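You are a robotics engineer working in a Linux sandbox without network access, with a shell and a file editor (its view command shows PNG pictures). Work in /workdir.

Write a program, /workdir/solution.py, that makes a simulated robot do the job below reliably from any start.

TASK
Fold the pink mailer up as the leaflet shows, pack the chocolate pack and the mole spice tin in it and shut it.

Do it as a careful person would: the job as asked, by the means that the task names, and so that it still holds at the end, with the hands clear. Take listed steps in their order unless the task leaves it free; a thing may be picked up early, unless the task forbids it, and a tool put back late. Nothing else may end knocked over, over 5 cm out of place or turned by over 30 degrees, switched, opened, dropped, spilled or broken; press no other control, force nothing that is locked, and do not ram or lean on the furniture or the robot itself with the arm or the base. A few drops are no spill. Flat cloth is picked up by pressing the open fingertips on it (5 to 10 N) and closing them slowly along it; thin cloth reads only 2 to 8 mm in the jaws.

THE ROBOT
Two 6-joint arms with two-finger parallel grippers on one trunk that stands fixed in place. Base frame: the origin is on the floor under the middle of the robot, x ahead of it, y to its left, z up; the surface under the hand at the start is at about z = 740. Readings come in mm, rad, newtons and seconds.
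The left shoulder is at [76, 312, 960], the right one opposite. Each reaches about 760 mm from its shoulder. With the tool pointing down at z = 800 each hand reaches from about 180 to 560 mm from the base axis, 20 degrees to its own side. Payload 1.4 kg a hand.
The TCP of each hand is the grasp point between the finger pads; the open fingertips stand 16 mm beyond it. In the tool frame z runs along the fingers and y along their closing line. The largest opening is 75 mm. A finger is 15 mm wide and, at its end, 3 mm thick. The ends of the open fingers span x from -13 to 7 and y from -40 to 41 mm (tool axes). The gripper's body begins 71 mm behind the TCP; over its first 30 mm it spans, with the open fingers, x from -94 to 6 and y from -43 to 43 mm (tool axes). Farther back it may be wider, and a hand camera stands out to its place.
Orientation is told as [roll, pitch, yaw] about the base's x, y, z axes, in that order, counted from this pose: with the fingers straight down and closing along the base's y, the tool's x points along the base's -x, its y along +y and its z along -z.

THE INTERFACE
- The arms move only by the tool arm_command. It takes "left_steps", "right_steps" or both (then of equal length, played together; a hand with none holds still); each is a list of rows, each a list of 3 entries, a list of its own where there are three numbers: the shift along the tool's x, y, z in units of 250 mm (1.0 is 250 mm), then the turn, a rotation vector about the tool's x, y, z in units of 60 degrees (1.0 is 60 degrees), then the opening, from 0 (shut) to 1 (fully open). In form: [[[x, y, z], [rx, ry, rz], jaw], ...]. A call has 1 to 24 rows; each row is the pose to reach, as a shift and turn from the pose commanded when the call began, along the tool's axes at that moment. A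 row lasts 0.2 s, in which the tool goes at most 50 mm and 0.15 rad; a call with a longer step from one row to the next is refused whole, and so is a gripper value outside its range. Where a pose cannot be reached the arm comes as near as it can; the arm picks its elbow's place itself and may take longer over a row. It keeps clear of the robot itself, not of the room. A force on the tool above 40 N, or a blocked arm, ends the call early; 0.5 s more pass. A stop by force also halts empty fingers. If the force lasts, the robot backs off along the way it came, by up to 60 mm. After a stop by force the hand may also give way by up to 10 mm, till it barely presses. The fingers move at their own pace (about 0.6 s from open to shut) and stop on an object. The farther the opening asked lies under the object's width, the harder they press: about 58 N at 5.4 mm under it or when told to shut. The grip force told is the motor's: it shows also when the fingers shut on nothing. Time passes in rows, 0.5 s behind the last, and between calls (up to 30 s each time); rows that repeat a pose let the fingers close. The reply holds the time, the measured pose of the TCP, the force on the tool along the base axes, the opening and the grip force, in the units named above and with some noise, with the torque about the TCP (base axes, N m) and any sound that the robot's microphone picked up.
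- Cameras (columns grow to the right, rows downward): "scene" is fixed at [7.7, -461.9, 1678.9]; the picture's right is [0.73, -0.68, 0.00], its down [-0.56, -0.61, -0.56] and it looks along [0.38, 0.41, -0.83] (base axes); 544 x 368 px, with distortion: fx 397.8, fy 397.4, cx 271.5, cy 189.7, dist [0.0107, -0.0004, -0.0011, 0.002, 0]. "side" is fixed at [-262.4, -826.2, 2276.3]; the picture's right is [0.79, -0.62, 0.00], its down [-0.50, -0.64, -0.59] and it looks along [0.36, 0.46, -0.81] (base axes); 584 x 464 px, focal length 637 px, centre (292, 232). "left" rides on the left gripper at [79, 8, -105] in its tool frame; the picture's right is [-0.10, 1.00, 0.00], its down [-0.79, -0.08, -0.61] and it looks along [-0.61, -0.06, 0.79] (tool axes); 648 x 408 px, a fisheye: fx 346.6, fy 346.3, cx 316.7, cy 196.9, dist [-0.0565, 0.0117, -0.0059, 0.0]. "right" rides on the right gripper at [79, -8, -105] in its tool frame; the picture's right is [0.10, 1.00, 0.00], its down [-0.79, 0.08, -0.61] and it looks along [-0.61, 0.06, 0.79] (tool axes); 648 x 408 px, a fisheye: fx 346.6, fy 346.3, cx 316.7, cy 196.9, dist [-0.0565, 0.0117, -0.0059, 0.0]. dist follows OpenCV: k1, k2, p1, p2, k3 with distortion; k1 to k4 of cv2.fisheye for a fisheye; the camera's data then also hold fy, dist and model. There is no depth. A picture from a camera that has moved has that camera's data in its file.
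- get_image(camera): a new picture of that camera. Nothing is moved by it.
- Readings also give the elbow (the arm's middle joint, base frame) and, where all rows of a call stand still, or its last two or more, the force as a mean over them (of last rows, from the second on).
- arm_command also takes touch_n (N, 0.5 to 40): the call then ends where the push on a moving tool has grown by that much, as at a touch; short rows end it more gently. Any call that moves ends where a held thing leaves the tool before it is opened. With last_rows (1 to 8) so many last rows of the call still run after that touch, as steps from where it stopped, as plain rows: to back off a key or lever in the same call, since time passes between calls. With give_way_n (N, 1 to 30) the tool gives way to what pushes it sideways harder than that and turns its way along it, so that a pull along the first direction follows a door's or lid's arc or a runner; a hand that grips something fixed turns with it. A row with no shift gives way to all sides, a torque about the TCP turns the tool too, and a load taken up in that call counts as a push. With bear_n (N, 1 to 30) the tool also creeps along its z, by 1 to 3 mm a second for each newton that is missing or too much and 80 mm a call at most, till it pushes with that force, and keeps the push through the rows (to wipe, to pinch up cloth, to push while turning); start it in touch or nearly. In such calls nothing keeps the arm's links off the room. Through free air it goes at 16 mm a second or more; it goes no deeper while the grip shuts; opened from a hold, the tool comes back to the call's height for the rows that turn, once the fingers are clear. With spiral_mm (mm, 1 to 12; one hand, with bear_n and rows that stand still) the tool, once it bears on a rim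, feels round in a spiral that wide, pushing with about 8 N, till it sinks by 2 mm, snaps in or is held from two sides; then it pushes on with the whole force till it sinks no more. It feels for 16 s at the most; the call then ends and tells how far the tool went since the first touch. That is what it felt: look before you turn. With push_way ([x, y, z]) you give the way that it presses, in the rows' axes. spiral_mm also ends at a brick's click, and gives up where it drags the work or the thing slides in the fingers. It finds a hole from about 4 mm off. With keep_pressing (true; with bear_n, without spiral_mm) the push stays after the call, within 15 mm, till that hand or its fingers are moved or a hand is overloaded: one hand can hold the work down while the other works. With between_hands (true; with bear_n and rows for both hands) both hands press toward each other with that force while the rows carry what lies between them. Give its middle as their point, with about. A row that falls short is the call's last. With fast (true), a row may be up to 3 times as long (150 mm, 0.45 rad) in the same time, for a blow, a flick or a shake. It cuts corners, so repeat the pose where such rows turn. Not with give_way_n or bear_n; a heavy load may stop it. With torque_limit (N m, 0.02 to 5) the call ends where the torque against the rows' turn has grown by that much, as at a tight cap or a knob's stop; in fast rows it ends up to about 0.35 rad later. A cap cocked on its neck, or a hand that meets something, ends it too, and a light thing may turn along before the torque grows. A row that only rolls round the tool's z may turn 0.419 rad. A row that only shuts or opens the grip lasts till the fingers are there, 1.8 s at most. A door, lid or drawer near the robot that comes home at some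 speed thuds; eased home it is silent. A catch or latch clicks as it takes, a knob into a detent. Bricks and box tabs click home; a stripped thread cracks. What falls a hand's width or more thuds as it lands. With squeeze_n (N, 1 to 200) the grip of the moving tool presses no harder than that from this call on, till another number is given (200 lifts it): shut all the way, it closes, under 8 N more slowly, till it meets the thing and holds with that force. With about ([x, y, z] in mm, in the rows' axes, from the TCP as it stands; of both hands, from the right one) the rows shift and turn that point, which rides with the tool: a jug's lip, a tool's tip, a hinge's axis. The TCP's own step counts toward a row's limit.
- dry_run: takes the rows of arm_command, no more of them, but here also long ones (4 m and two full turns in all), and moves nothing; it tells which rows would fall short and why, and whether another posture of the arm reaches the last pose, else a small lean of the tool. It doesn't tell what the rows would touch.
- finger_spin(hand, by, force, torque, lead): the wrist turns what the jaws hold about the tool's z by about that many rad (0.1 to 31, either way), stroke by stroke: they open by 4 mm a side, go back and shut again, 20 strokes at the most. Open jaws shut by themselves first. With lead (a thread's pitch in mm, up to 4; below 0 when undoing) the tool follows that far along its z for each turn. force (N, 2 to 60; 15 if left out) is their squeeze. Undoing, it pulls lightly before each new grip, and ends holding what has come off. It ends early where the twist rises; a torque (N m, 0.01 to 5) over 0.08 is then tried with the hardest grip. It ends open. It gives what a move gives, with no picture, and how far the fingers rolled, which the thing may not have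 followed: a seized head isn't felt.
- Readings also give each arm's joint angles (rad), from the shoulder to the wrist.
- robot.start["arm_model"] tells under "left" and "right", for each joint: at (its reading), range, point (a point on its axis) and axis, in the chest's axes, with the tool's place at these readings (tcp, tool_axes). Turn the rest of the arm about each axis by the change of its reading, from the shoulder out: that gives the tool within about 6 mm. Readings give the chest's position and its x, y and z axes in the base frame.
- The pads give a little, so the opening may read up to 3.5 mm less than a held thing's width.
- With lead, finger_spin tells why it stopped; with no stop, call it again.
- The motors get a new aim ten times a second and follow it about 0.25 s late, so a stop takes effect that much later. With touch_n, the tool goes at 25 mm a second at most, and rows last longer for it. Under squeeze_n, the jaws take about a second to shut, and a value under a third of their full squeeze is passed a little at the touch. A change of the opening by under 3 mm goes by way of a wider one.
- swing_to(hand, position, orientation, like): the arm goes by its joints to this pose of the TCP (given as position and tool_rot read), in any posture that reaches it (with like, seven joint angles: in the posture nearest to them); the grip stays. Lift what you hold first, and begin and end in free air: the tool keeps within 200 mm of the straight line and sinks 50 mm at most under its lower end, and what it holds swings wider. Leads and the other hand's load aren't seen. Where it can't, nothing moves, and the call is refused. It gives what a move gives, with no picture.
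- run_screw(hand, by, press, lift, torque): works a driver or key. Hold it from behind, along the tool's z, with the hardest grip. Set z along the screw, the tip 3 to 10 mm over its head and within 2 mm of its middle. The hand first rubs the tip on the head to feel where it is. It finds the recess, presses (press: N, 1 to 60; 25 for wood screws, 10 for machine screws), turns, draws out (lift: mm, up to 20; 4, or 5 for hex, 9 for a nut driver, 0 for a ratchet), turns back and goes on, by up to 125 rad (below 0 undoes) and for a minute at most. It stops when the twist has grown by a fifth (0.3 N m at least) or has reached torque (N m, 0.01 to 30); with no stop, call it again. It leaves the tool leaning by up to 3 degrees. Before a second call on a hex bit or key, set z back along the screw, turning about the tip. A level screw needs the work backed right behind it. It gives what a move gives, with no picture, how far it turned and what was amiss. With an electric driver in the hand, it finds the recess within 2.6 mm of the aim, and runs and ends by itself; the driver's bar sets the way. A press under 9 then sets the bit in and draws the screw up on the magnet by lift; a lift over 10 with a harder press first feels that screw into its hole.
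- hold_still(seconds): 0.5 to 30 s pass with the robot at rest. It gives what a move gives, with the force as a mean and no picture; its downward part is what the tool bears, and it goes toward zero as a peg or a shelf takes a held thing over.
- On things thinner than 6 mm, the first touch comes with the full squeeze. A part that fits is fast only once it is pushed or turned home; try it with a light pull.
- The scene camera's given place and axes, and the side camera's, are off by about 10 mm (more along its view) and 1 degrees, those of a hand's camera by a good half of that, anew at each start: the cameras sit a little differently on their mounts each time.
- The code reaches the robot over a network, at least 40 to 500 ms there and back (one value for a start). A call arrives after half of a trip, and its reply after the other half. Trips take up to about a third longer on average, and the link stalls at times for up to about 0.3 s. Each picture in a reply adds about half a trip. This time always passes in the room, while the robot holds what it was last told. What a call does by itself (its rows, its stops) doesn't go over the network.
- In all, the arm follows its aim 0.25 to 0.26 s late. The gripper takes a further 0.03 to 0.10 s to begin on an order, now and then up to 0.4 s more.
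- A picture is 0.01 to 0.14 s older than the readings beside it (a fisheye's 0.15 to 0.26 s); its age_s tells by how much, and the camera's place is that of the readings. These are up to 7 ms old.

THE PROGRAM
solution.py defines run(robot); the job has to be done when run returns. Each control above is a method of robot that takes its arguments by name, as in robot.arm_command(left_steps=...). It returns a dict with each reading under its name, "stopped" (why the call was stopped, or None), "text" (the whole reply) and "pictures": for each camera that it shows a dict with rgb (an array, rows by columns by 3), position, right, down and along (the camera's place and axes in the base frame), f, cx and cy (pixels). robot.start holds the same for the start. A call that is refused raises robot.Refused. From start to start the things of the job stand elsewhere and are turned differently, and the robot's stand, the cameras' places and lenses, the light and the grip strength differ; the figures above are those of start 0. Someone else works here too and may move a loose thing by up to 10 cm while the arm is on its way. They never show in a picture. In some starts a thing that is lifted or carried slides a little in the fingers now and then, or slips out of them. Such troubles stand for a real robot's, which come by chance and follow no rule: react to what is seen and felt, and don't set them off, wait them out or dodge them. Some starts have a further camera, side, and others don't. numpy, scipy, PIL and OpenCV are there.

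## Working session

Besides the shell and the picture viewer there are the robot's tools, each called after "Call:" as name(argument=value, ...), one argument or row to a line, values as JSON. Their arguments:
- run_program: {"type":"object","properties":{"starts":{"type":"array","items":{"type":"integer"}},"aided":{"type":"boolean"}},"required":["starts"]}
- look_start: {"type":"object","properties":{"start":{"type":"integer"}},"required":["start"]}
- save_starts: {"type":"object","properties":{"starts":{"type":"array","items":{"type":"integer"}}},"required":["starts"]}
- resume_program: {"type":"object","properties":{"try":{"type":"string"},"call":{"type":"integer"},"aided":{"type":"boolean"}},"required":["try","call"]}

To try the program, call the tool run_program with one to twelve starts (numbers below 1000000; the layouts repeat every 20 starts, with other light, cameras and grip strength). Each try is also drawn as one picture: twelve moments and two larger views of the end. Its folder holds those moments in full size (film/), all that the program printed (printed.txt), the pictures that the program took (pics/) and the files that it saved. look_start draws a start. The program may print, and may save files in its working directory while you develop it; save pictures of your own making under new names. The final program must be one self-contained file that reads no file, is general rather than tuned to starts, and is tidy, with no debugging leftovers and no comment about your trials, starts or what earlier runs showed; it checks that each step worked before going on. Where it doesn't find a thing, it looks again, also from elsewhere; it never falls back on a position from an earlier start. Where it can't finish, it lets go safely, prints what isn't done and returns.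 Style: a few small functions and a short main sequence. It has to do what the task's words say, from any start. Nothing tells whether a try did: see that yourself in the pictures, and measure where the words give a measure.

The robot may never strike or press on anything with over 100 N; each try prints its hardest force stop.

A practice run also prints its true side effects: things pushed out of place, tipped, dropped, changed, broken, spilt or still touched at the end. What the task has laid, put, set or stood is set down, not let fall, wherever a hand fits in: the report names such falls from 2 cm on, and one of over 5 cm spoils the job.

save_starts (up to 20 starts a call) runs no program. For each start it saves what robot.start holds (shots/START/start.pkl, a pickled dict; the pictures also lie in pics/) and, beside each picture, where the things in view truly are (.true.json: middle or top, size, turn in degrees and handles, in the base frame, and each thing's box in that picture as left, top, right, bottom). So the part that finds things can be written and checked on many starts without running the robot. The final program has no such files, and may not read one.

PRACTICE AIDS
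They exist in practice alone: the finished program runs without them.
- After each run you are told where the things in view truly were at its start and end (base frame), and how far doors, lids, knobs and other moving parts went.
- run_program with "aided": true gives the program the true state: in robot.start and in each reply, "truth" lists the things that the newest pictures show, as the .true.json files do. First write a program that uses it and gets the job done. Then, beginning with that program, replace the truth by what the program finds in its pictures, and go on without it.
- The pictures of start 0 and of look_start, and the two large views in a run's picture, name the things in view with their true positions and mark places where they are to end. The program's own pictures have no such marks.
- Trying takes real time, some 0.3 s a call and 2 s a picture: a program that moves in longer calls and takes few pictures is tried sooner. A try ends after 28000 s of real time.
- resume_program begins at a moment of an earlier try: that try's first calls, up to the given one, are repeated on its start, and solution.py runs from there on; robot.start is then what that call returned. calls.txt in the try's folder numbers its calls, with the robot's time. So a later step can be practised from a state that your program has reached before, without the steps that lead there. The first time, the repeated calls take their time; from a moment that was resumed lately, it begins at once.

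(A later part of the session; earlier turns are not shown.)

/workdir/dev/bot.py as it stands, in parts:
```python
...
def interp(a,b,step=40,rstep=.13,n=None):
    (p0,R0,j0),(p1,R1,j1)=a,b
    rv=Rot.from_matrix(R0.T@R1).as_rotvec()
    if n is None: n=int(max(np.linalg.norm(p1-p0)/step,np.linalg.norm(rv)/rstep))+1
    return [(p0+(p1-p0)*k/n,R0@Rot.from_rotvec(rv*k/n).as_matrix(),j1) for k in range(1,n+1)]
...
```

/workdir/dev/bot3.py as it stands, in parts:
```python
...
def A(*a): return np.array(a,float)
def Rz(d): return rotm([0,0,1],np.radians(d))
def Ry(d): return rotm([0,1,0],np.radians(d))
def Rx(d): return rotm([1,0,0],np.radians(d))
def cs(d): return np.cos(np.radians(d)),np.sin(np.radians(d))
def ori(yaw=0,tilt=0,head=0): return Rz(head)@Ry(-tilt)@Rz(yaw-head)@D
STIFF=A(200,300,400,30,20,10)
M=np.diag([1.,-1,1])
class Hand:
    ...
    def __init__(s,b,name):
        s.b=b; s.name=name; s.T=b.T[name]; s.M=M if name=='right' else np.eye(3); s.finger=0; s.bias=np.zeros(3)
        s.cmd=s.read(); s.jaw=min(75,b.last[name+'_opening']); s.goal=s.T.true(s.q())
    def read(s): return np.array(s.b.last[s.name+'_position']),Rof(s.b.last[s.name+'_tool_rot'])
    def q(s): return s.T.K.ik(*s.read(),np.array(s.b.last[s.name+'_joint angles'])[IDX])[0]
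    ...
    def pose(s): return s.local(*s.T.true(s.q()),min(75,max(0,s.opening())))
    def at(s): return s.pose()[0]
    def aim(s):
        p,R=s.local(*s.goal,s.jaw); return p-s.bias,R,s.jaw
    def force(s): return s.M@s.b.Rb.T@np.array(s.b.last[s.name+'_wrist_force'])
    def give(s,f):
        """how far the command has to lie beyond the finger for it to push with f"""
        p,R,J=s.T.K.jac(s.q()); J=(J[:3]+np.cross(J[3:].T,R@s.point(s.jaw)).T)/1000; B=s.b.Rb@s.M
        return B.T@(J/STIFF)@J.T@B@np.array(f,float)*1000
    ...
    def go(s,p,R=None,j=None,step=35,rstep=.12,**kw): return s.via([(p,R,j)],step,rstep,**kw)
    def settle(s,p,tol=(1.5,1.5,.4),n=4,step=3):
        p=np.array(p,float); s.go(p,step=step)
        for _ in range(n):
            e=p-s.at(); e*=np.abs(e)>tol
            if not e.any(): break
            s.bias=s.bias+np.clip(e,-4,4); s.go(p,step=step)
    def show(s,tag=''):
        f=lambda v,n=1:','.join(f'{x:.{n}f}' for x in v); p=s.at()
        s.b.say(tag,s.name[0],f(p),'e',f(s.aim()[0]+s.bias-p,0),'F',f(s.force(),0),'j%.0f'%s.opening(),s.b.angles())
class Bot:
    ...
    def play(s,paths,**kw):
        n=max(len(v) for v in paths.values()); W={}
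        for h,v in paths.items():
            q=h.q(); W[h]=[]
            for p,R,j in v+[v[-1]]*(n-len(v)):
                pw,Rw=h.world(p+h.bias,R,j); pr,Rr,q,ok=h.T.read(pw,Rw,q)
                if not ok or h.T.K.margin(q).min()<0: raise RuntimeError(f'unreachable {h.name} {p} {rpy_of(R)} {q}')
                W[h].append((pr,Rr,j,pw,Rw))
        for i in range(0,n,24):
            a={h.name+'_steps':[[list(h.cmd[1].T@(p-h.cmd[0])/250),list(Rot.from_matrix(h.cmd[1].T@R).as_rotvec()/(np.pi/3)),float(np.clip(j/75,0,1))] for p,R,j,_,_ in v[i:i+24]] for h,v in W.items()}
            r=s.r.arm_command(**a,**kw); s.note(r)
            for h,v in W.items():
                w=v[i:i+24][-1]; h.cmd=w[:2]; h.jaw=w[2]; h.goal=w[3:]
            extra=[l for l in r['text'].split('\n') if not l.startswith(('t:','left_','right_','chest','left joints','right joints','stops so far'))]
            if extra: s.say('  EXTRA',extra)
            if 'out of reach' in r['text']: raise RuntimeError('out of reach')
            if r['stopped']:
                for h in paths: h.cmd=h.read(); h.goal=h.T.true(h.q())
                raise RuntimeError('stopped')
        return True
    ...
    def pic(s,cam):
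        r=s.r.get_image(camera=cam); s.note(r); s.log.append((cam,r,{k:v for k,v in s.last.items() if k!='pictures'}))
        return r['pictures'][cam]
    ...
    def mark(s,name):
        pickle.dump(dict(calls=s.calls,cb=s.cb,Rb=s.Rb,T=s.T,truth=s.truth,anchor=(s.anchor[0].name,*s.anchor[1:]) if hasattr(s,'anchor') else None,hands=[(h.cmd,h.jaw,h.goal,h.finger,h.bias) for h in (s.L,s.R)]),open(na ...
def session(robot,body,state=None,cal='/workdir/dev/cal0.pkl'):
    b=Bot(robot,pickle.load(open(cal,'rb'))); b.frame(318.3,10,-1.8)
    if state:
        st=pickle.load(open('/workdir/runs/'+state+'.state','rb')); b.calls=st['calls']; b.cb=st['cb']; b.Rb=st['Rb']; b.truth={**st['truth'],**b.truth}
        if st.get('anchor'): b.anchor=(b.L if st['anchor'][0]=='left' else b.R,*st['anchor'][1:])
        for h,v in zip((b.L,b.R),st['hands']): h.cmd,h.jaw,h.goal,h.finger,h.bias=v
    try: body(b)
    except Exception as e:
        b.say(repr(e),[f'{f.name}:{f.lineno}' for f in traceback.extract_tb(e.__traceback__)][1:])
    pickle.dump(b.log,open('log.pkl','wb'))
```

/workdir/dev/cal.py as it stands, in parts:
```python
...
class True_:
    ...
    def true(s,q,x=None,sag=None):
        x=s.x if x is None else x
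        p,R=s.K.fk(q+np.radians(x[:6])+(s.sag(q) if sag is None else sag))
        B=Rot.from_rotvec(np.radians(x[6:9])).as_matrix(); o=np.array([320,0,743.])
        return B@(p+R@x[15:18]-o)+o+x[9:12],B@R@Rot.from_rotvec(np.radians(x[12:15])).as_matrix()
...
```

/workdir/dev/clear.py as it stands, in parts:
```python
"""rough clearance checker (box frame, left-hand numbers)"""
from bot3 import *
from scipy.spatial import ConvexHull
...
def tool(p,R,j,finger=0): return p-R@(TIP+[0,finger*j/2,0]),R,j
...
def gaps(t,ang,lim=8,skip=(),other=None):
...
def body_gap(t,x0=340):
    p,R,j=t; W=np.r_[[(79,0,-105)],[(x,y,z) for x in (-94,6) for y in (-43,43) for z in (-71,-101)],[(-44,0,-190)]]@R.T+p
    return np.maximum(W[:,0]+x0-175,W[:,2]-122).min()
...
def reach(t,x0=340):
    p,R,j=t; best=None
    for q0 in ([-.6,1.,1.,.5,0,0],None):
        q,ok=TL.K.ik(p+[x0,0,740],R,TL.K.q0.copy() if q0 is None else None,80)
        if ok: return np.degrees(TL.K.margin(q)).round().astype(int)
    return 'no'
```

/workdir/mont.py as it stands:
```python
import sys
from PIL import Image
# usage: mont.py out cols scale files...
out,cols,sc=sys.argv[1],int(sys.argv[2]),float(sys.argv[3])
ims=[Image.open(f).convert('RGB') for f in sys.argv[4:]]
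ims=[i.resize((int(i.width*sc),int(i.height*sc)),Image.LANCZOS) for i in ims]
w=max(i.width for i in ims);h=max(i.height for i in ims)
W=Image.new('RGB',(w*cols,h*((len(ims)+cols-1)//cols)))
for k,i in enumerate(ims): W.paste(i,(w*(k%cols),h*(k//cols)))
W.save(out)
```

Call:
resume_program(
  try="runs/023_start0",
  call=14,
  aided=true,
)

```text
start 0: the program ran to its end; ended at 99 s after 33 calls; force stops 0; side effects: gift box right side is still touched; picture: runs/027_start0/film.png
truly, at the start (base frame, mm): pink mailer middle [318.0, 10.0, 741.0], turned -92.0 degrees; chocolate pack middle [591.0, 195.0, 750.0], turned -7.0 degrees; pink mailer inside top [322.0, 10.0, 743.0], turned -92.0 degrees; mole spice tin middle [509.0, -191.0, 750.0], turned -144.0 degrees; masa trough middle [531.0, -632.0, 752.0], turned -82.0 degrees; pink mailer left inner wall middle [323.0, 199.0, 741.0], turned to -0.0 degrees (shut 90.0, open 0.0); pink mailer right inner wall middle [313.0, -179.0, 741.0], turned to -0.0 degrees (shut 90.0, open 0.0); crank grip middle [705.0, -535.0, 767.0], turned -90.0 degrees; pink mailer left wall top middle [323.0, 165.0, 741.0], turned to -0.0 degrees (shut 90.0, open 0.0); pink mailer right wall top middle [314.0, -145.0, 741.0], turned to -0.0 degrees (shut 90.0, open 0.0); pink mailer left outer wall middle [322.0, 130.0, 741.0], turned to -0.0 degrees (shut 90.0, open 0.0)
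truly, at the end (base frame, mm): pink mailer middle [335.0, 5.0, 742.0], turned -90.0 degrees; chocolate pack middle [591.0, 192.0, 750.0], turned -3.0 degrees; pink mailer inside top [339.0, 5.0, 743.0], turned -90.0 degrees; mole spice tin middle [509.0, -191.0, 750.0], turned -144.0 degrees; pink mailer right wall top middle [335.0, -150.0, 741.0], turned to 1.1 degrees (shut 90.0, open 0.0); pink mailer right outer wall middle [335.0, -115.0, 741.0], turned to -0.1 degrees (shut 90.0, open 0.0); pink mailer right inner wall middle [335.0, -184.0, 742.0], turned to -0.0 degrees (shut 90.0, open 0.0); pink mailer right back ear middle [416.0, -103.0, 744.0], turned to 0.0 degrees (shut 90.0, open 0.0); pink mailer left back ear middle [415.0, 111.0, 751.0], turned to 17.1 degrees (shut 90.0, open 0.0); pink mailer right front ear middle [253.0, -103.0, 742.0], turned to 0.6 degrees (shut 90.0, open 0.0); pink mailer left lid wing middle [498.0, 105.0, 750.0], turned to 0.0 degrees (shut 90.0, open 0.0); pink mailer back wall middle [418.0, 5.0, 744.0], turned to 5.0 degrees (shut 90.0, open 0.0); pink mailer lid middle [499.0, 5.0, 750.0], turned to -1.5 degrees (shut 90.0, open 0.0); pink mailer left outer wall middle [334.0, 125.0, 742.0], turned to 0.0 degrees (shut 90.0, open 0.0); pink mailer left wall top middle [334.0, 160.0, 742.0], turned to 0.2 degrees (shut 90.0, open 0.0); pink mailer right lid wing middle [499.0, -95.0, 750.0], turned to -0.0 degrees (shut 90.0, open 0.0)
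truly, parts that move: pink mailer left inner wall turns from 90 (shut) to 0 (open) degrees: -0 at the start, -0 to -0 on the way, -0 at the end; pink mailer right inner wall turns from 90 (shut) to 0 (open) degrees: -0 at the start, -0 to -0 on the way, -0 at the end; pink mailer left wall top turns from 90 (shut) to 0 (open) degrees: -0 at the start, -0 to 0.2 on the way, 0.2 at the end; pink mailer right wall top turns from 90 (shut) to 0 (open) degrees: -0 at the start, -0 to 1.1 on the way, 1.1 at the end; pink mailer left outer wall turns from 90 (shut) to 0 (open) degrees: -0 at the start, -0 to -0 on the way, 0 at the end; pink mailer left back ear turns from 90 (shut) to 0 (open) degrees: 10.7 at the start, 10.7 to 35.7 on the way, 17.1 at the end; pink mailer back wall turns from 90 (shut) to 0 (open) degrees: 0 at the start, 0 to 19.8 on the way, 5 at the end; pink mailer front wall turns from 90 (shut) to 0 (open) degrees: 0 at the start, 0 to 0 on the way, 0 at the end
```

```bash
cd /workdir; d=$(ls -d runs/* | tail -1); cat $d/out.txt; python3 mont.py /tmp/m.png 2 .8 $d/pics/*.png
```

```text
hold r -1.8,-4.6,-1.3 e -2,30,-34 F 0,-1,20 j0 LBE=11 box=-1,1,1/-2/t0
low l 81.6,138.1,3.7 e 1,-0,-1 F -0,-0,1 j75 
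in l 94.8,76.4,1.4 e -1,-4,1 F -3,9,7 j75 BW=6 LBE=24 lid=-1 box=0,0,1/-3/t0
a=18 r=42 l 92.3,78.0,13.0 e -12,-10,17 F 6,3,-10 j75 BW=20 LBE=31 box=-1,1,1/-2/t0
a=20 r=39 l 88.3,81.6,12.9 e -18,-16,24 F 9,2,-18 j75 BW=18 LBE=34 box=-3,2,1/-1/t0
a=25 r=33 l 82.4,85.2,13.5 e -26,-21,29 F 10,5,-16 j75 BW=16 LBE=36 RFE=1 ROW=1 box=-5,4,2/1/t1
 r -3.7,-8.4,-0.8 e 21,28,-45 F -8,7,31 j0 
a=4 r=41 l 92.7,79.5,2.1 e 1,-3,5 F -3,3,1 j75 BW=10 LBE=22 lid=0 box=-4,4,1/0/t0
out l 98.3,160.6,39.8 e 2,-1,-1 F -3,-1,0 j75 BW=5 LBE=17
hold r -1.7,128.0,0.8 e 0,24,-23 F 1,1,21 j0 ROW=0 RWT=1
MARK back1 37
under l 135.5,61.4,17.4 e 1,1,-1 F -4,0,3 j0 lid=-2
a=56 r=85 l 104.6,57.0,68.3 e 2,1,2 F 4,1,-3 j0 box=-4,4,2/0/t0
a=90 r=88 l 58.6,56.8,89.1 e 3,1,1 F 3,1,-2 j0 box=-4,5,2/0/t0
a=120 r=90 l 13.3,59.1,83.2 e 2,0,-0 F 3,0,-2 j0 
a=133 r=92 l -5.1,60.7,73.6 e 1,0,-3 F -1,-0,-1 j0 
a=142 r=91 l -16.5,62.3,62.6 e 2,-0,-2 F -2,2,3 j0 
a=69 r=88 l 88.9,62.6,81.5 e -1,0,-1 F -4,-1,1 j0 
off l 88.9,62.6,81.5 e -1,0,-1 F -4,-1,1 j0 
```

```bash
cd /workdir; d=$(ls -d runs/* | tail -1); ls $d/film $d/pics; python3 mont.py /tmp/m.png 2 1.2 $(ls $d/pics/*.png | head -1) $(ls $d/film/*.png | sed -n '6,8p')
```

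```text
runs/027_start0/film:
00_32s.png
01_38s.png
02_48s.png
03_53s.png
04_60s.png
05_66s.png
06_75s.png
07_84s.png
08_89s.png
09_95s.png
10_96s.png
11_99s.png

runs/027_start0/pics:
040_left.json
040_left.png
053_left.json
053_left.png
061_scene.json
061_scene.png
063_left.json
063_left.png
```

View /tmp/m.png

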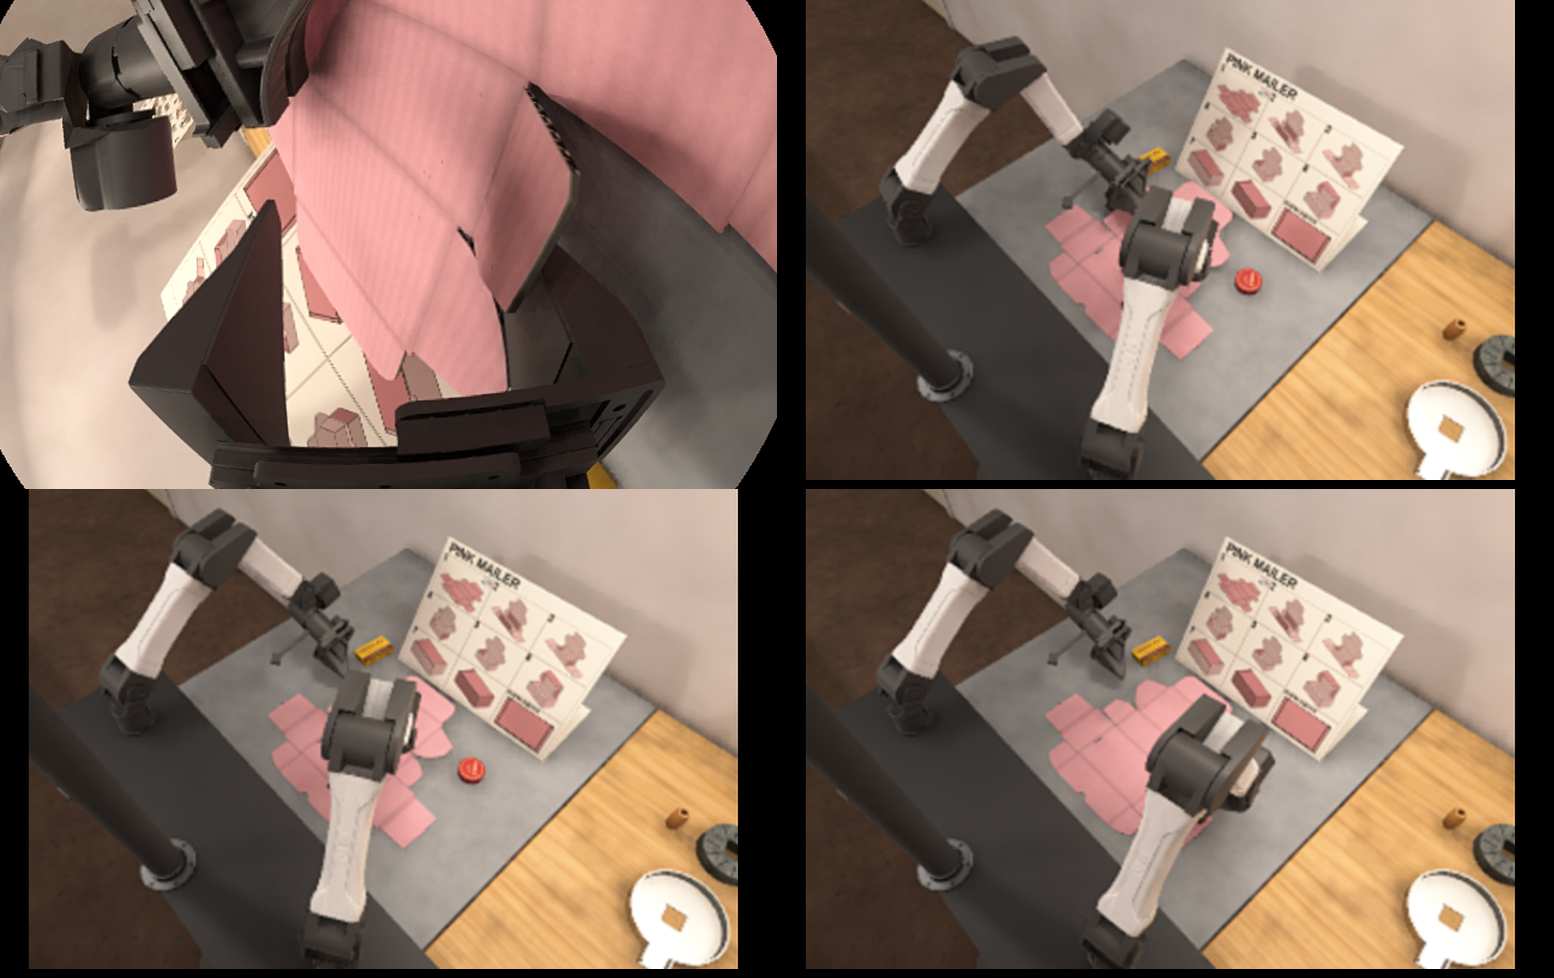

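```bash
cd /workdir; cat > /tmp/a.py <<'E'
import sys; sys.path.insert(0,'/workdir/dev')
from clear import *
T=pickle.load(open('dev/cal0.pkl','rb'))
for run,bw in (('025',38),('026',14),('027',16)):
    log=pickle.load(open(f'runs/{run}_start0/log.pkl','rb')); cam,r,last=log[0]
    m=[t for t in r['truth'] if t['name']=='pink mailer']; m=m[0] if m else [t for t in last['truth'] if t['name']=='pink mailer'][0]
    cb=A(*m['centre'][:2],740); Rb=Rz(m['yaw']+90)
    for h in H:
        q=T[h].K.ik(np.array(last[h+'_position']),Rof(last[h+'_tool_rot']),np.array(last[h+'_joint angles'])[IDX])[0]
        p,R=T[h].true(q); p=Rb.T@(p-cb); R=Rb.T@R
        print(run,h,p,R[:,2],R[:,0],gaps((p,R,last[h+'_opening']),{'BW':bw,'LBE':30},20))
E
python3 /tmp/a.py
```

```text
025 left [84.82 75.65 68.01] [ 0.04 -0.89 -0.46] [-0.99  0.01 -0.11] tip+/LBE:-2 tip+/BW:-2 fing+/LBE:-0 fing+/LLW:3 tip+/LLW:3 rack/LLW:4 tip+/lid:10 rail/LLW:16 fing+/BW:17
025 right [  0.6  -17.68  13.76] [-0.03  0.62 -0.79] [-1.    0.01  0.04] tip-/base:-1 tip+/base:-1 rail/RBE:2 rail/BW:5 rail/RLW:7 rack/RBE:8 rail/lid:9 rack/BW:9 fing-/base:14 fing+/base:14 fing-/BW:17 fing-/table:19 fing-/RBE:19 rack/ROW:20
026 left [94.7  95.08 22.12] [ 0.09 -0.83 -0.55] [-0.99 -0.01 -0.15] fing+/LBE:-6 tip+/LBE:-3 tip+/BW:-1 tip-/BW:-0 tip-/LBE:0 fing-/LBE:2 tip-/LLW:8 tip+/LLW:8 tip-/lid:9 tip+/lid:9 fing+/LLW:11 fing-/LLW:11 rack/table:18
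026 right [ 4.17 -7.28  7.24] [-0.13  0.74 -0.66] [-0.99 -0.06  0.13] rail/BW:-2 rail/RBE:-2 tip+/base:-2 tip-/base:-2 rack/BW:-1 rack/RBE:3 rack/base:4 fing-/base:5 rack/table:5 fing-/BW:7 fing+/base:8 rail/lid:8 fing-/table:8 rail/RLW:10 rail/base:10 rail/table:10 rail/ROW:12 rack/ROW:12 fing+/table:13 fing+/BW:14 tip-/BW:15 motor/RBE:17 tip+/BW:18 fing-/RBE:19
027 left [89.95 72.45 54.55] [ 0.24 -0.84 -0.49] [-0.97 -0.2  -0.13] fing+/LBE:-8 tip+/LBE:-3 tip+/BW:-2 tip+/lid:9 tip+/LLW:11 fing+/LLW:16 rack/LBE:19
027 right [ 6.31 -8.12 10.09] [-0.1   0.75 -0.66] [-0.99 -0.03  0.11] tip-/base:-2 tip+/base:-1 rail/BW:-1 rail/RBE:-1 rack/BW:0 rack/RBE:4 rack/base:6 rail/lid:7 fing-/base:8 rack/table:9 rail/RLW:10 fing-/BW:10 fing+/base:10 fing-/table:12 rail/base:13 rack/ROW:13 rail/ROW:13 rail/table:14 fing+/BW:16 fing+/table:16 tip-/BW:16 motor/RBE:18 fing-/RBE:19 tip+/BW:19
```

```bash
cd /workdir
python3 - <<'E'
s=open('/workdir/dev/bot3.py').read()
s=s.replace("s.bias=np.zeros(3)\n        s.cmd","s.bias=np.zeros(3); s.f=np.zeros(3)\n        s.cmd")
s=s.replace("return p-s.bias,R,s.jaw","return p-s.bias,R,s.jaw,s.f")
a=s.index("    def give"); b=s.index("    def settle")
s=s[:a]+'''    def bend(s,q,jaw,f):
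        """how far the joints' aims have to lead for the finger to push with f"""
        p,R,J=s.T.K.jac(q); J=(J[:3]+np.cross(J[3:].T,R@s.point(jaw)).T)/1000
        return J.T@(s.b.Rb@s.M@f)/STIFF
    def line(s,pts,step=35,rstep=.12):
        out=[];a=s.aim()
        for t in pts:
            t=t if isinstance(t,tuple) and (t[0] is None or np.ndim(t[0])) else (t,)
            t=[a[i] if i>=len(t) or t[i] is None else t[i] for i in range(4)]; t[0]=np.array(t[0],float); t[3]=np.array(t[3],float)
            rv=Rot.from_matrix(a[1].T@t[1]).as_rotvec(); ang=np.linalg.norm(rv); d=np.linalg.norm(t[0]-a[0]); df=np.linalg.norm(t[3]-a[3])
            n=int(max(d/step,ang/rstep+df/14,df/5,(d+60*ang+2.5*df+abs(s.finger*(t[2]-a[2]))/2)/45))+1
            out+=[(a[0]+(t[0]-a[0])*k/n,a[1]@Rot.from_rotvec(rv*k/n).as_matrix(),a[2]+(t[2]-a[2])*k/n,a[3]+(t[3]-a[3])*k/n) for k in range(1,n+1)]; a=t
        return out
    def via(s,pts,step=35,rstep=.12,**kw): return s.b.play({s:s.line(pts,step,rstep)},**kw)
    def go(s,p,R=None,j=None,f=None,step=35,rstep=.12,**kw): return s.via([(p,R,j,f)],step,rstep,**kw)
'''+s[b:]
s=s.replace("for p,R,j in v+[v[-1]]*(n-len(v)):","for p,R,j,f in v+[v[-1]]*(n-len(v)):")
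s=s.replace("                W[h].append((pr,Rr,j,pw,Rw))","                if f.any(): pr,Rr=h.T.K.fk(q+h.bend(q,j,f))\n                W[h].append((pr,Rr,j,pw,Rw,f))")
s=s.replace("for p,R,j,_,_ in v[i:i+24]","for p,R,j,*_ in v[i:i+24]").replace("h.goal=w[3:]","h.goal=w[3:5]; h.f=w[5]")
s=s.replace("h.cmd=h.read(); h.goal=h.T.true(h.q())\n                raise","h.cmd=h.read(); h.goal=h.T.true(h.q()); h.f=np.zeros(3)\n                raise")
s=s.replace("(h.cmd,h.jaw,h.goal,h.finger,h.bias) for","(h.cmd,h.jaw,h.goal,h.finger,h.bias,h.f) for")
s=s.replace("h.cmd,h.jaw,h.goal,h.finger,h.bias=v","h.cmd,h.jaw,h.goal,h.finger,h.bias,h.f=(*v,np.zeros(3))[:6]")
s=s.replace("anchor=(s.anchor[0].name,*s.anchor[1:]) if hasattr(s,'anchor') else None,","")
s=s.replace("        if st.get('anchor'): b.anchor=(b.L if st['anchor'][0]=='left' else b.R,*st['anchor'][1:])\n","")
s=s.replace("'F',f(s.force(),0),","'r%.0f'%np.degrees(Rot.from_matrix(s.aim()[1].T@s.pose()[1]).magnitude()),'F',f(s.force(),0),")
s=s.replace("    def read(s): return","    @property\n    def other(s): return s.b.R if s is s.b.L else s.b.L\n    def read(s): return")
open('/workdir/dev/bot4.py','w').write(s)
E
sed -i 's/from bot3/from bot4/' dev/clear.py
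cat > dev/fold.py <<'E'
from bot4 import *
U,V,Z=np.eye(3); O=np.zeros(3)
def press(h,u,v,R,force=25,top=40):
    """closed fingertips hold the card down"""
    h.finger=0; h.via([(A(u,v,top),R,0),A(u,v,12)]); h.via([A(u,v,3.5),(None,None,None,-force*Z)],step=3)
def lift(h,z=60):
    p=h.aim()[0]; h.via([(None,None,None,O),A(p[0],p[1],p[2]+8),A(p[0],p[1],z)],step=20); h.bias=np.zeros(3)
def trailing(h,R,d): h.finger=-np.sign(R[:,1]@d)
def scoop(h,hinge,r,R,top,pre=5,back=7):
    """lifts the free edge that lies r beyond the crease at hinge, from the side"""
    trailing(h,R,-V); edge=hinge*[1,1,0]+r*V
    h.via([(edge+back*V+25*Z,R,75),edge+back*V+8*Z]); h.settle(edge+back*V+3.5*Z,tol=(2,1.5,.6)); h.show('down')
    h.via([edge+back*V+1.5*Z,edge+1.5*Z,edge-pre*V+1.5*Z],step=2.5); h.show('poke')
    arc=lambda a:hinge+(r*cs(a)[0]-pre)*V+r*cs(a)[1]*Z
    a0=0
    for a in [x for x in (15,) if x<top]+[top]:
        h.via([arc(x) for x in np.linspace(a0,a,5)[1:]],step=2 if a0==0 else 4); h.show(a); a0=a
def elastic(a): return np.interp(a,[0,25,46,82,129],[0,24,27,40,47])
class Crease:
    """a fold line through at; the panel points along e0 when flat and along e1 at 90 degrees"""
    def __init__(s,at,e0,e1,k): s.at=A(*at); s.e0=e0; s.e1=e1; s.k=k
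    def way(s,a): return cs(a)[0]*s.e0+cs(a)[1]*s.e1
    def point(s,a,r,off=0): return s.at+r*s.way(a)-off*s.way(a+90)
    def polar(s,p,off=0):
        x,y=(p-s.at)@s.e0,(p-s.at)@s.e1; r=np.hypot(x,y)
        return (np.degrees(np.arctan2(y,x)+np.arcsin(off/r))+60)%360-60,r
def swing(h,c,r,off,rest,a0,a1,R1=None,step=8,extra=O,drag=1.5,share=.8):
    R0=h.aim()[1]; rv=Rot.from_matrix(R0.T@(R0 if R1 is None else R1)).as_rotvec()
    pts=[]; hp=[]; o=h.other; p0,Ro,jo,fo=o.aim()
    for t in np.linspace(0,1,int(abs(a1-a0)/step)+2)[1:]:
        a=a0+(a1-a0)*t; f=c.k*np.clip(a-rest,0,elastic(a))/r*c.way(a+90)+extra
        pts.append((c.point(a,r,off),R0@Rot.from_rotvec(rv*t).as_matrix(),h.jaw,f+drag*np.sign(a1-a0)*c.way(a+90)))
        hp.append((p0,Ro,jo,fo*Z-share*f*[1,-1,0]))
    h.b.play({h:pts,o:hp}); h.show('a=%.0f r=%.0f'%c.polar(h.at(),off))
E
cat > solution.py <<'E'
import sys; sys.path.insert(0,'/workdir/dev')
from fold import *
def body(b):
    L,R=b.L,b.R
    press(R,0,5,ori(-90,20,-90),25); R.show('hold')
    Rs=ori(0,60,-90)
    L.go(A(80,150,70),Rs,75)
    scoop(L,A(82,85,1.5),47,Rs,42)
    L.via([A(85,135,30),A(85,146,20)],step=6); L.show('off'); b.mark('ear')
    Rs=Rz(10)@ori(0,68,-90); d=Rz(10)@-V; p=A(94,72,3.2)
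    L.via([(p-70*d+5*Z,Rs,75)],step=6); L.settle(p-67*d+.3*Z,tol=(2,2,.5)); L.show('low'); L.via([p-23*d],step=8); L.go(p,step=4); L.show('in')
    c=Crease((51.5,75,1.5),U,Z,11)
    swing(L,c,42,2,0,5,25,step=4); swing(L,c,42,2,0,25,40,step=4); swing(L,c,42,2,0,40,55,step=4); R.show(); b.pic('left')
    swing(L,c,42,2,25,55,15)
    L.via([(L.aim()[0]-75*d+15*Z,None,None,O),A(100,160,40)],step=20); L.show('out')
    L.finger=0; L.go(A(125,160,40),Rz(10)@ori(0,66,-90),0)
    lift(R,30); press(R,0,135,ori(-90,20,-90),25); R.show('hold'); b.mark('back1')
    L.via([A(120,150,24),A(137,62,18)],step=20); L.show('under'); b.pic('left')
    c=Crease((51.5,62,1.5),U,Z,11)
    for a0,a1 in ((16,50),(50,80),(80,110),(110,125),(125,135)): swing(L,c,88,7,25,a0,a1)
    b.pic('scene')
    swing(L,c,88,7,90,135,72,step=12); L.show('off'); b.pic('left')
def run(robot): session(robot,body,'017_start0/flat')
E
cat > /tmp/a.py <<'E'
import sys; sys.path.insert(0,'/workdir/dev')
from clear import *
for Rr,p in ((ori(-90,20,-90),A(0,135,3)),(ori(-90,45,-90),A(0,135,3)),(ori(0,30,-90),A(0,135,3)),(ori(0,40,-90),A(0,140,3)),(ori(0,40,-90),A(0,175,3)),(ori(-90,45,-90),A(0,175,3))):
    for bw in (90,110,125,140): print(p,bw,gaps(tool(p,Rr,0),{'BW':bw,'lid':15},12,skip=('LOW','LWT','LIW')))
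E
python3 /tmp/a.py
```

```text
[  0. 135.   3.] 90 rail/LLW:-11 motor/LLW:-3 rack/LLW:-3 rail/lid:-2 fing+/LLW:12
[  0. 135.   3.] 110 rail/LLW:-15 fing+/LLW:-11 rack/LLW:-6 rail/lid:-2 fing-/LLW:-2 motor/LLW:8 rail/flap:9
[  0. 135.   3.] 125 fing-/LLW:-10 rack/LLW:-6 rail/LLW:-3 fing+/LLW:-1 rail/lid:8 fing+/LBE:9 tip+/LBE:11
[  0. 135.   3.] 140 fing-/LLW:4 tip+/LBE:5 fing+/LBE:7 tip-/LBE:9 tip-/LLW:9 fing+/LLW:9 fing-/LBE:9
[  0. 135.   3.] 90 rail/LLW:-1 rack/LLW:7 cam/table:10
[  0. 135.   3.] 110 rack/LLW:6 rail/LLW:7 fing+/LLW:8 fing-/LLW:8 cam/table:10
[  0. 135.   3.] 125 fing-/LLW:8 rack/LLW:8 cam/table:10
[  0. 135.   3.] 140 tip+/LBE:9 cam/table:10
[  0. 135.   3.] 90 
[  0. 135.   3.] 110 rack/LLW:7 rail/LLW:8
[  0. 135.   3.] 125 tip-/LBE:10 rack/LLW:12 fing-/LBE:12
[  0. 135.   3.] 140 tip-/LBE:7 tip+/LBE:11 fing-/LBE:12
[  0. 140.   3.] 90 
[  0. 140.   3.] 110 
[  0. 140.   3.] 125 
[  0. 140.   3.] 140 
[  0. 175.   3.] 90 
[  0. 175.   3.] 110 
[  0. 175.   3.] 125 
[  0. 175.   3.] 140 
[  0. 175.   3.] 90 cam/table:10
[  0. 175.   3.] 110 cam/table:10
[  0. 175.   3.] 125 cam/table:10
[  0. 175.   3.] 140 cam/table:10
```

```bash
cd /workdir; sed -i 's/press(R,0,135,ori(-90,20,-90),25)/press(R,0,143,ori(0,38,-90),22)/' solution.py
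```

```text
(no output)
```

Call:
resume_program(
  try="runs/017_start0",
  call=4,
  aided=true,
)

```text
start 0: the program ran to its end; ended at 76 s after 33 calls; force stops 0; side effects: gift box right side is still touched; gift box left dust is still touched; picture: runs/028_start0/film.png
truly, at the start (base frame, mm): pink mailer middle [318.0, 10.0, 741.0], turned -92.0 degrees; chocolate pack middle [591.0, 195.0, 750.0], turned -7.0 degrees; pink mailer inside top [322.0, 10.0, 743.0], turned -92.0 degrees; mole spice tin middle [509.0, -191.0, 750.0], turned -144.0 degrees; masa trough middle [531.0, -632.0, 752.0], turned -82.0 degrees; pink mailer left inner wall middle [323.0, 199.0, 741.0], turned to -0.0 degrees (shut 90.0, open 0.0); pink mailer right inner wall middle [313.0, -179.0, 741.0], turned to -0.0 degrees (shut 90.0, open 0.0); crank grip middle [705.0, -535.0, 767.0], turned -90.0 degrees; pink mailer left wall top middle [323.0, 165.0, 741.0], turned to -0.0 degrees (shut 90.0, open 0.0); pink mailer right wall top middle [314.0, -145.0, 741.0], turned to -0.0 degrees (shut 90.0, open 0.0); pink mailer left outer wall middle [322.0, 130.0, 741.0], turned to -0.0 degrees (shut 90.0, open 0.0)
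truly, at the end (base frame, mm): pink mailer middle [299.0, -11.0, 785.0], turned -78.0 degrees; chocolate pack middle [592.0, 183.0, 750.0], turned 3.0 degrees; pink mailer inside top [303.0, -10.0, 787.0], turned -78.0 degrees; mole spice tin middle [509.0, -191.0, 750.0], turned -144.0 degrees; pink mailer right wall top middle [329.0, -155.0, 741.0], turned to 9.8 degrees (shut 90.0, open 0.0); pink mailer right outer wall middle [322.0, -121.0, 747.0], turned to 12.4 degrees (shut 90.0, open 0.0); pink mailer right inner wall middle [336.0, -188.0, 742.0], turned to 0.2 degrees (shut 90.0, open 0.0); pink mailer left lid wing middle [433.0, 93.0, 869.0], turned to 1.6 degrees (shut 90.0, open 0.0); pink mailer lid middle [453.0, 3.0, 831.0], turned to -0.2 degrees (shut 90.0, open 0.0); pink mailer left back ear middle [355.0, 95.0, 842.0], turned to 13.8 degrees (shut 90.0, open 0.0); pink mailer right back ear middle [397.0, -97.0, 758.0], turned to 4.4 degrees (shut 90.0, open 0.0); pink mailer right front ear middle [240.0, -126.0, 748.0], turned to 7.6 degrees (shut 90.0, open 0.0); pink mailer back wall middle [378.0, 1.0, 798.0], turned to 26.0 degrees (shut 90.0, open 0.0); pink mailer tuck flap middle [524.0, 4.0, 862.0], turned to -0.0 degrees (shut 90.0, open 0.0); pink mailer left outer wall middle [276.0, 98.0, 831.0], turned to -0.1 degrees (shut 90.0, open 0.0); pink mailer right lid wing middle [472.0, -88.0, 793.0], turned to 0.0 degrees (shut 90.0, open 0.0)
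truly, parts that move: pink mailer left inner wall turns from 90 (shut) to 0 (open) degrees: -0 at the start, -0 to -0 on the way, -0 at the end; pink mailer right inner wall turns from 90 (shut) to 0 (open) degrees: -0 at the start, -0 to 0.2 on the way, 0.2 at the end; pink mailer left wall top turns from 90 (shut) to 0 (open) degrees: -0 at the start, -0 to 0.2 on the way, 0.2 at the end; pink mailer right wall top turns from 90 (shut) to 0 (open) degrees: -0 at the start, -0 to 9.8 on the way, 9.8 at the end; pink mailer left outer wall turns from 90 (shut) to 0 (open) degrees: -0 at the start, -0.6 to -0 on the way, -0.1 at the end; pink mailer right outer wall turns from 90 (shut) to 0 (open) degrees: -0 at the start, -0.1 to 12.4 on the way, 12.4 at the end; pink mailer right back ear turns from 90 (shut) to 0 (open) degrees: 0 at the start, -3.9 to 5 on the way, 4.4 at the end; pink mailer left back ear turns from 90 (shut) to 0 (open) degrees: 0 at the start, 0 to 33.9 on the way, 13.8 at the end
```

```bash
cd /workdir; d=$(ls -d runs/* | tail -1); cat $d/out.txt; python3 mont.py /tmp/m.png 2 .8 $d/pics/*.png
```

```text
hold r -3.6,8.8,0.2 e 4,-4,3 r1 F -1,2,27 j0 box=0,0,1/-2/t0
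down l 82.0,138.2,4.0 e -0,1,-1 r0 F -1,-1,2 j75 
poke l 81.8,129.1,2.2 e 0,-2,-1 r1 F 2,7,4 j75 
15 l 82.3,128.5,9.3 e -0,-3,4 r1 F 3,4,-2 j75 LBE=8
42 l 81.6,119.7,29.4 e 0,-5,4 r1 F 4,7,1 j75 LBE=34
off l 84.3,145.5,19.4 e 1,0,1 r0 F -4,-1,1 j75 LBE=12
MARK ear 13
low l 82.4,138.0,3.2 e -0,-0,0 r0 F -1,0,3 j75 
in l 93.8,78.1,2.1 e 0,-6,1 r1 F -2,8,3 j75 BW=6 LBE=25
a=18 r=42 l 92.1,77.9,12.3 e -2,-3,5 r1 F 1,4,-8 j75 BW=18 LBE=27
a=32 r=41 l 87.2,77.6,21.3 e -2,-3,6 r2 F 6,3,-10 j75 BW=33 LBE=28
a=48 r=39 l 79.1,77.1,29.6 e -2,-2,5 r2 F 5,5,-8 j75 BW=50 LBE=26
 r -1.0,9.2,1.0 e 1,-4,3 r1 F -2,0,26 j0 
a=10 r=44 l 94.9,77.1,7.0 e -2,-2,3 r2 F -3,1,2 j75 BW=22 LBE=18
out l 100.0,159.6,41.1 e 0,0,-1 r0 F -4,-2,2 j75 BW=21 LBE=14
hold r -2.1,144.9,0.8 e 2,-2,3 r1 F -0,1,19 j0 RWT=1 box=0,0,2/-2/t0
MARK back1 27
under l 136.5,62.4,19.6 e 1,-0,-2 r0 F -4,2,3 j0 LLW=2 LOW=-1 RBE=5 RFE=6 ROW=7 box=1,-1,12/-3/t7
a=52 r=88 l 110.7,60.1,66.9 e 3,2,-3 r1 F 5,1,-4 j0 BW=30 LLW=1 LOW=0 RBE=2 ROW=8 RWT=5 box=1,-2,27/-3/t13
a=81 r=90 l 72.2,60.1,88.6 e 2,2,-2 r1 F 6,5,-1 j0 BW=46 LBE=13 RBE=0 RFE=5 RWT=7 box=-18,-5,33/4/t16
a=113 r=86 l 24.3,61.0,83.5 e 4,1,3 r1 F 5,3,-1 j0 BW=45 LBE=15 ROW=9 RWT=8 box=-47,-13,37/14/t17
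a=124 r=82 l 11.8,62.7,73.2 e -5,-1,4 r3 F 6,4,2 j0 BW=54 LBE=17 RBE=-2 RFE=4 ROW=8 RWT=7 box=-48,-11,32/14/t15
a=133 r=80 l 2.5,64.1,64.2 e -8,-2,5 r3 F 5,2,4 j0 BW=63 LBE=15 RBE=-4 RFE=3 ROW=7 RWT=6 box=-49,-11,25/15/t12
a=70 r=87 l 87.2,62.2,80.6 e -2,-0,2 r1 F -6,0,2 j0 BW=26 LBE=14 LLW=2 RBE=4 RFE=8 ROW=12 RWT=10 box=-40,-12,45/12/t22
off l 87.2,62.2,80.6 e -2,-0,2 r1 F -6,0,2 j0 
```

```bash
cd /workdir
cat > /tmp/a.py <<'E'
import sys; sys.path.insert(0,'/workdir/dev')
from clear import *
from fold import Crease
c=Crease((-51.5,75,1.5),-U,Z,1)
for yaw in (180,0):
 for hd in (-90,-100,-110):
    R=Rz(hd+90)@ori(yaw,60,-90); f=-np.sign(R[:,1]@-V)
    t=tool(A(-82,139,2),R,75,f); print('scoop',yaw,hd,'%.0f'%body_gap(t),reach(t))
    R=Rz(hd+90)@ori(yaw,68,-90)
    for a in (8,50):
        t=tool(c.point(a,48,2),R,75,f); print('  wedge',a,'%.0f'%body_gap(t),reach(t),gaps(t,{'FW':a,'LFE':26},3))
c=Crease((51.5,76.7,1.5),U,Z,1)
for phi in (0,10):
  for a,w in ((18,20),(45,15),(90,0),(120,0),(137,0)):
    Rw=Ry(-a)@Rx(w); R=Rw@Rz(-phi)@ori(0,90,-90); p=c.point(a,122)+Rw@V*20
    for j in (3,40):
        t=tool(p,R,j); print(phi,a,j,'%.0f'%body_gap(t),reach(t),gaps(t,{'BW':a,'LLW':w,'FW':90,'LFE':13,'LBE':13},15,skip=('LLW',)))
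E
python3 /tmp/a.py
```

```text
scoop 180 -90 -14 [156  89   7  58  29 -78]
  wedge 8 -31 [ 146   61    3  -10   33 -116] tip-/LFE:-3 tip-/FW:-2 fing-/LFE:-2
  wedge 50 -16 [ 148   83    2   14   31 -113] tip-/FW:-2 tip-/LFE:-2 fing-/LFE:0
scoop 180 -100 -6 [153  88  19  85  28 -52]
  wedge 8 -15 [152  79  10  38  23 -90] tip-/LFE:-3 fing-/LFE:-2 tip-/FW:-2
  wedge 50 0 [153  93  13  58  22 -86] fing-/LFE:-3 tip-/LFE:-2 tip-/FW:-2
scoop 180 -110 4 [152  83  31  61  32 -32]
  wedge 8 -8 [155  82  24  86  20 -57] fing-/LFE:-4 tip-/LFE:-3 tip-/FW:-2
  wedge 50 19 [156  90  28  76  20 -54] fing-/LFE:-7 tip-/LFE:-3 tip-/FW:-2
scoop 0 -90 7 [153  85  31  82  28 108]
  wedge 8 -10 [156  78  22  40  25  79] fing+/LFE:-5 tip+/LFE:-3 tip+/FW:-2
  wedge 50 5 [157  87  25  53  25  81] fing+/LFE:-8 tip+/LFE:-2 tip+/FW:-2
scoop 0 -100 23 [155  81  41  73  28 111]
  wedge 8 8 [156  79  33  70  21  99] fing+/LFE:-9 tip+/LFE:-3 tip+/FW:-2
  wedge 50 23 [157  86  37  82  21 101] fing+/LFE:-8 tip+/LFE:-3 tip+/FW:-2
scoop 0 -110 41 [157  76  52  55  30  97]
  wedge 8 28 [154  76  47  75  20 115] fing+/LFE:-10 tip+/LFE:-2 tip+/FW:-2
  wedge 50 44 [155  80  51  65  20 112] fing+/LFE:-6 tip+/LFE:-3 tip+/FW:-1
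0 18 3 245 [152  58  83  81  20 108] 
0 18 40 245 [152  58  83  81  20 108] 
0 45 3 223 [152  73  62  57  16 109] 
0 45 40 223 [152  73  62  57  16 109] 
0 90 3 174 [151  76  37  -2   1 118] 
0 90 40 174 [151  76  37  -2   1 118] 
0 120 3 70 [153  70  20 -25   3  88] cam/LIW:6 cam/table:10
0 120 40 70 [153  70  20 -25   3  88] cam/LIW:6 cam/table:10
0 137 3 27 [153  55  16 -44   3  71] cam/LIW:-2 cam/table:-0
0 137 40 27 [153  55  16 -44   3  71] cam/LIW:-2 cam/table:-0 tip-/LFE:3 fing-/LFE:11 tip-/FW:12
10 18 3 265 [153  47  55  39  20 105] 
10 18 40 265 [153  47  55  39  20 105] 
10 45 3 237 [153  72  79  75  17 100] 
10 45 40 237 [153  72  79  75  17 100] 
10 90 3 174 [153  92  48  87   9  56] 
10 90 40 174 [153  92  48  87   9  56] 
10 120 3 63 [156  95  16  31  13  54] 
10 120 40 63 [156  95  16  31  13  54] 
10 137 3 13 [157  71   6 -15  16  49] cam/LIW:7 cam/table:13
10 137 40 13 [157  71   6 -15  16  49] tip-/LFE:3 cam/LIW:7 tip-/FW:12 cam/table:13 fing-/LFE:14
```

```bash
cd /workdir; cat > /tmp/a.py <<'E'
import sys; sys.path.insert(0,'/workdir/dev')
from clear import *
from fold import Crease
c=Crease((51.5,76.7,1.5),U,Z,1)
for phi in (15,20,28):
  for a,w in ((18,20),(18,10),(28,20),(45,15),(90,0),(90,10),(120,0),(140,0),(140,10)):
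    Rw=Ry(-a)@Rx(w); R=Rw@Rz(-phi)@ori(0,90,-90); p=c.point(a,118)+Rw@V*20
    t=tool(p,R,3); print(phi,a,w,'%.0f'%body_gap(t),reach(t),reach(t,370),gaps(t,{'BW':a,'LLW':w,'FW':90,'LFE':13,'LBE':13},15,skip=('LLW',)))
E
python3 /tmp/a.py
cat > solution.py <<'E'
import sys; sys.path.insert(0,'/workdir/dev')
from fold import *
def body(b):
    L,R=b.L,b.R
    press(R,20,-5,ori(-90,20,-90),25); R.show('hold')
    Rs=Rz(-8)@ori(0,60,-90)
    L.go(A(-70,150,70),Rs,75)
    scoop(L,A(-80,85,1.5),47,Rs,40)
    L.via([A(-80,135,30),A(-85,146,20)],step=6); L.show('off'); b.mark('ear')
    Rs=Rz(-10)@ori(0,68,-90); d=Rz(-10)@-V; p=A(-105,72,3.2)
    L.via([(p-70*d+5*Z,Rs,75)],step=6); L.settle(p-67*d+.3*Z,tol=(2,2,.5)); L.show('low'); L.via([p-23*d],step=8); L.go(p,step=4); L.show('in')
    c=Crease((-51.5,75,1.5),-U,Z,12)
    swing(L,c,53,2,0,5,25,Ry(12)@Rs,step=4); swing(L,c,53,2,0,25,45,Ry(22)@Rs,step=4); swing(L,c,53,2,0,45,70,Ry(30)@Rs,step=4); R.show(); b.pic('left')
    swing(L,c,53,2,35,70,25,Ry(12)@Rs)
    L.via([(L.aim()[0]-75*d+25*Z,None,None,O),A(-90,160,60)],step=20); L.show('out'); b.mark('front1')
def run(robot): session(robot,body,'017_start0/flat')
E
```

```text
15 18 20 272 [154  37  35  18  21  96] no tip+/lid:15 tip-/lid:15
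15 18 10 280 no no tip-/lid:15 tip+/lid:15
15 28 20 258 [154  54  62  39  22  96] [153  44  42  28  22  96] tip-/lid:15 tip+/lid:15
15 45 15 242 [154  69  85  58  20  90] [153  63  73  51  20  89] tip+/lid:15 tip-/lid:15
15 90 0 174 [155  94  50  81  14  52] [154  89  58  75  14  50] 
15 90 10 151 [156  99  34  60  21  79] [155  95  42  64  21  78] tip-/lid:15 tip+/lid:15
15 120 0 62 [158 100  15  38  19  51] [157  97  23  45  19  49] 
15 140 0 3 [160  68   4 -21  24  47] [159  74  10  -7  22  45] cam/LIW:9 tip-/LFE:12 tip-/FW:15
15 140 10 -8 [158  40   8 -63  31  66] [160  49  12 -50  29  65] cam/table:-4 cam/LIW:-2 tip-/LFE:7 fing-/LFE:11 tip-/FW:13 tip+/LFE:13 stalk/LIW:14 fing+/LFE:14 tip-/lid:15 tip+/lid:15
20 18 20 284 no no tip+/lid:14 tip-/lid:14
20 18 10 292 no no tip-/lid:14 tip+/lid:14
20 28 20 269 [155  46  46  21  25  89] no tip+/lid:14 tip-/lid:14
20 45 15 250 [155  65  76  43  23  82] [154  58  61  35  23  81] tip+/lid:14 tip-/lid:14
20 90 0 174 [156  96  52  75  20  51] [155  90  60  70  19  49] tip-/lid:14 tip+/lid:14
20 90 10 151 [157 102  37  72  26  74] [157  97  45  76  25  72] tip+/lid:14 tip-/lid:14
20 120 0 65 [160 100  15  44  26  51] [159 102  22  50  25  49] tip+/lid:14 tip-/lid:14
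20 140 0 6 [157  71   1 -20  32  47] [159  78   7  -6  30  45] tip-/LFE:12 tip-/lid:14 tip+/lid:14 tip-/FW:15
20 140 10 -6 [153  43   4 -60  40  63] [157  53   8 -45  36  62] cam/table:2 cam/LIW:3 tip-/LFE:7 tip-/FW:13 fing-/LFE:13 tip+/LFE:13 tip+/lid:14 tip-/lid:14 fing+/LFE:15
28 18 20 302 no no tip+/lid:12 tip-/lid:12
28 18 10 311 no no tip-/lid:13 tip+/lid:13
28 28 20 286 no no tip-/lid:12 tip+/lid:12
28 45 15 263 [156  59  60  24  28  74] [156  48  39  13  28  73] tip+/lid:12 tip-/lid:12
28 90 0 174 [159  98  55  68  28  50] [158  92  63  64  28  49] tip+/lid:13 tip-/lid:13
28 90 10 152 [160 101  42  87  33  69] [159  99  50  86  33  68] tip+/lid:13 tip-/lid:13
28 120 0 70 [156  93  14  53  37  52] [158  97  21  57  36  49] tip+/lid:13 tip-/lid:13
28 140 0 4 [149  77  -2 -17  47  48] [153  84   4  -2  43  46] tip-/LFE:13 tip+/lid:13 tip-/lid:13 tip-/FW:15
28 140 10 -2 [145  48  -1 -55  54  61] [150  60   4 -37  50  59] tip-/LFE:7 cam/LIW:12 tip+/lid:13 tip-/lid:13 tip-/FW:13 tip+/LFE:13 cam/table:14
```

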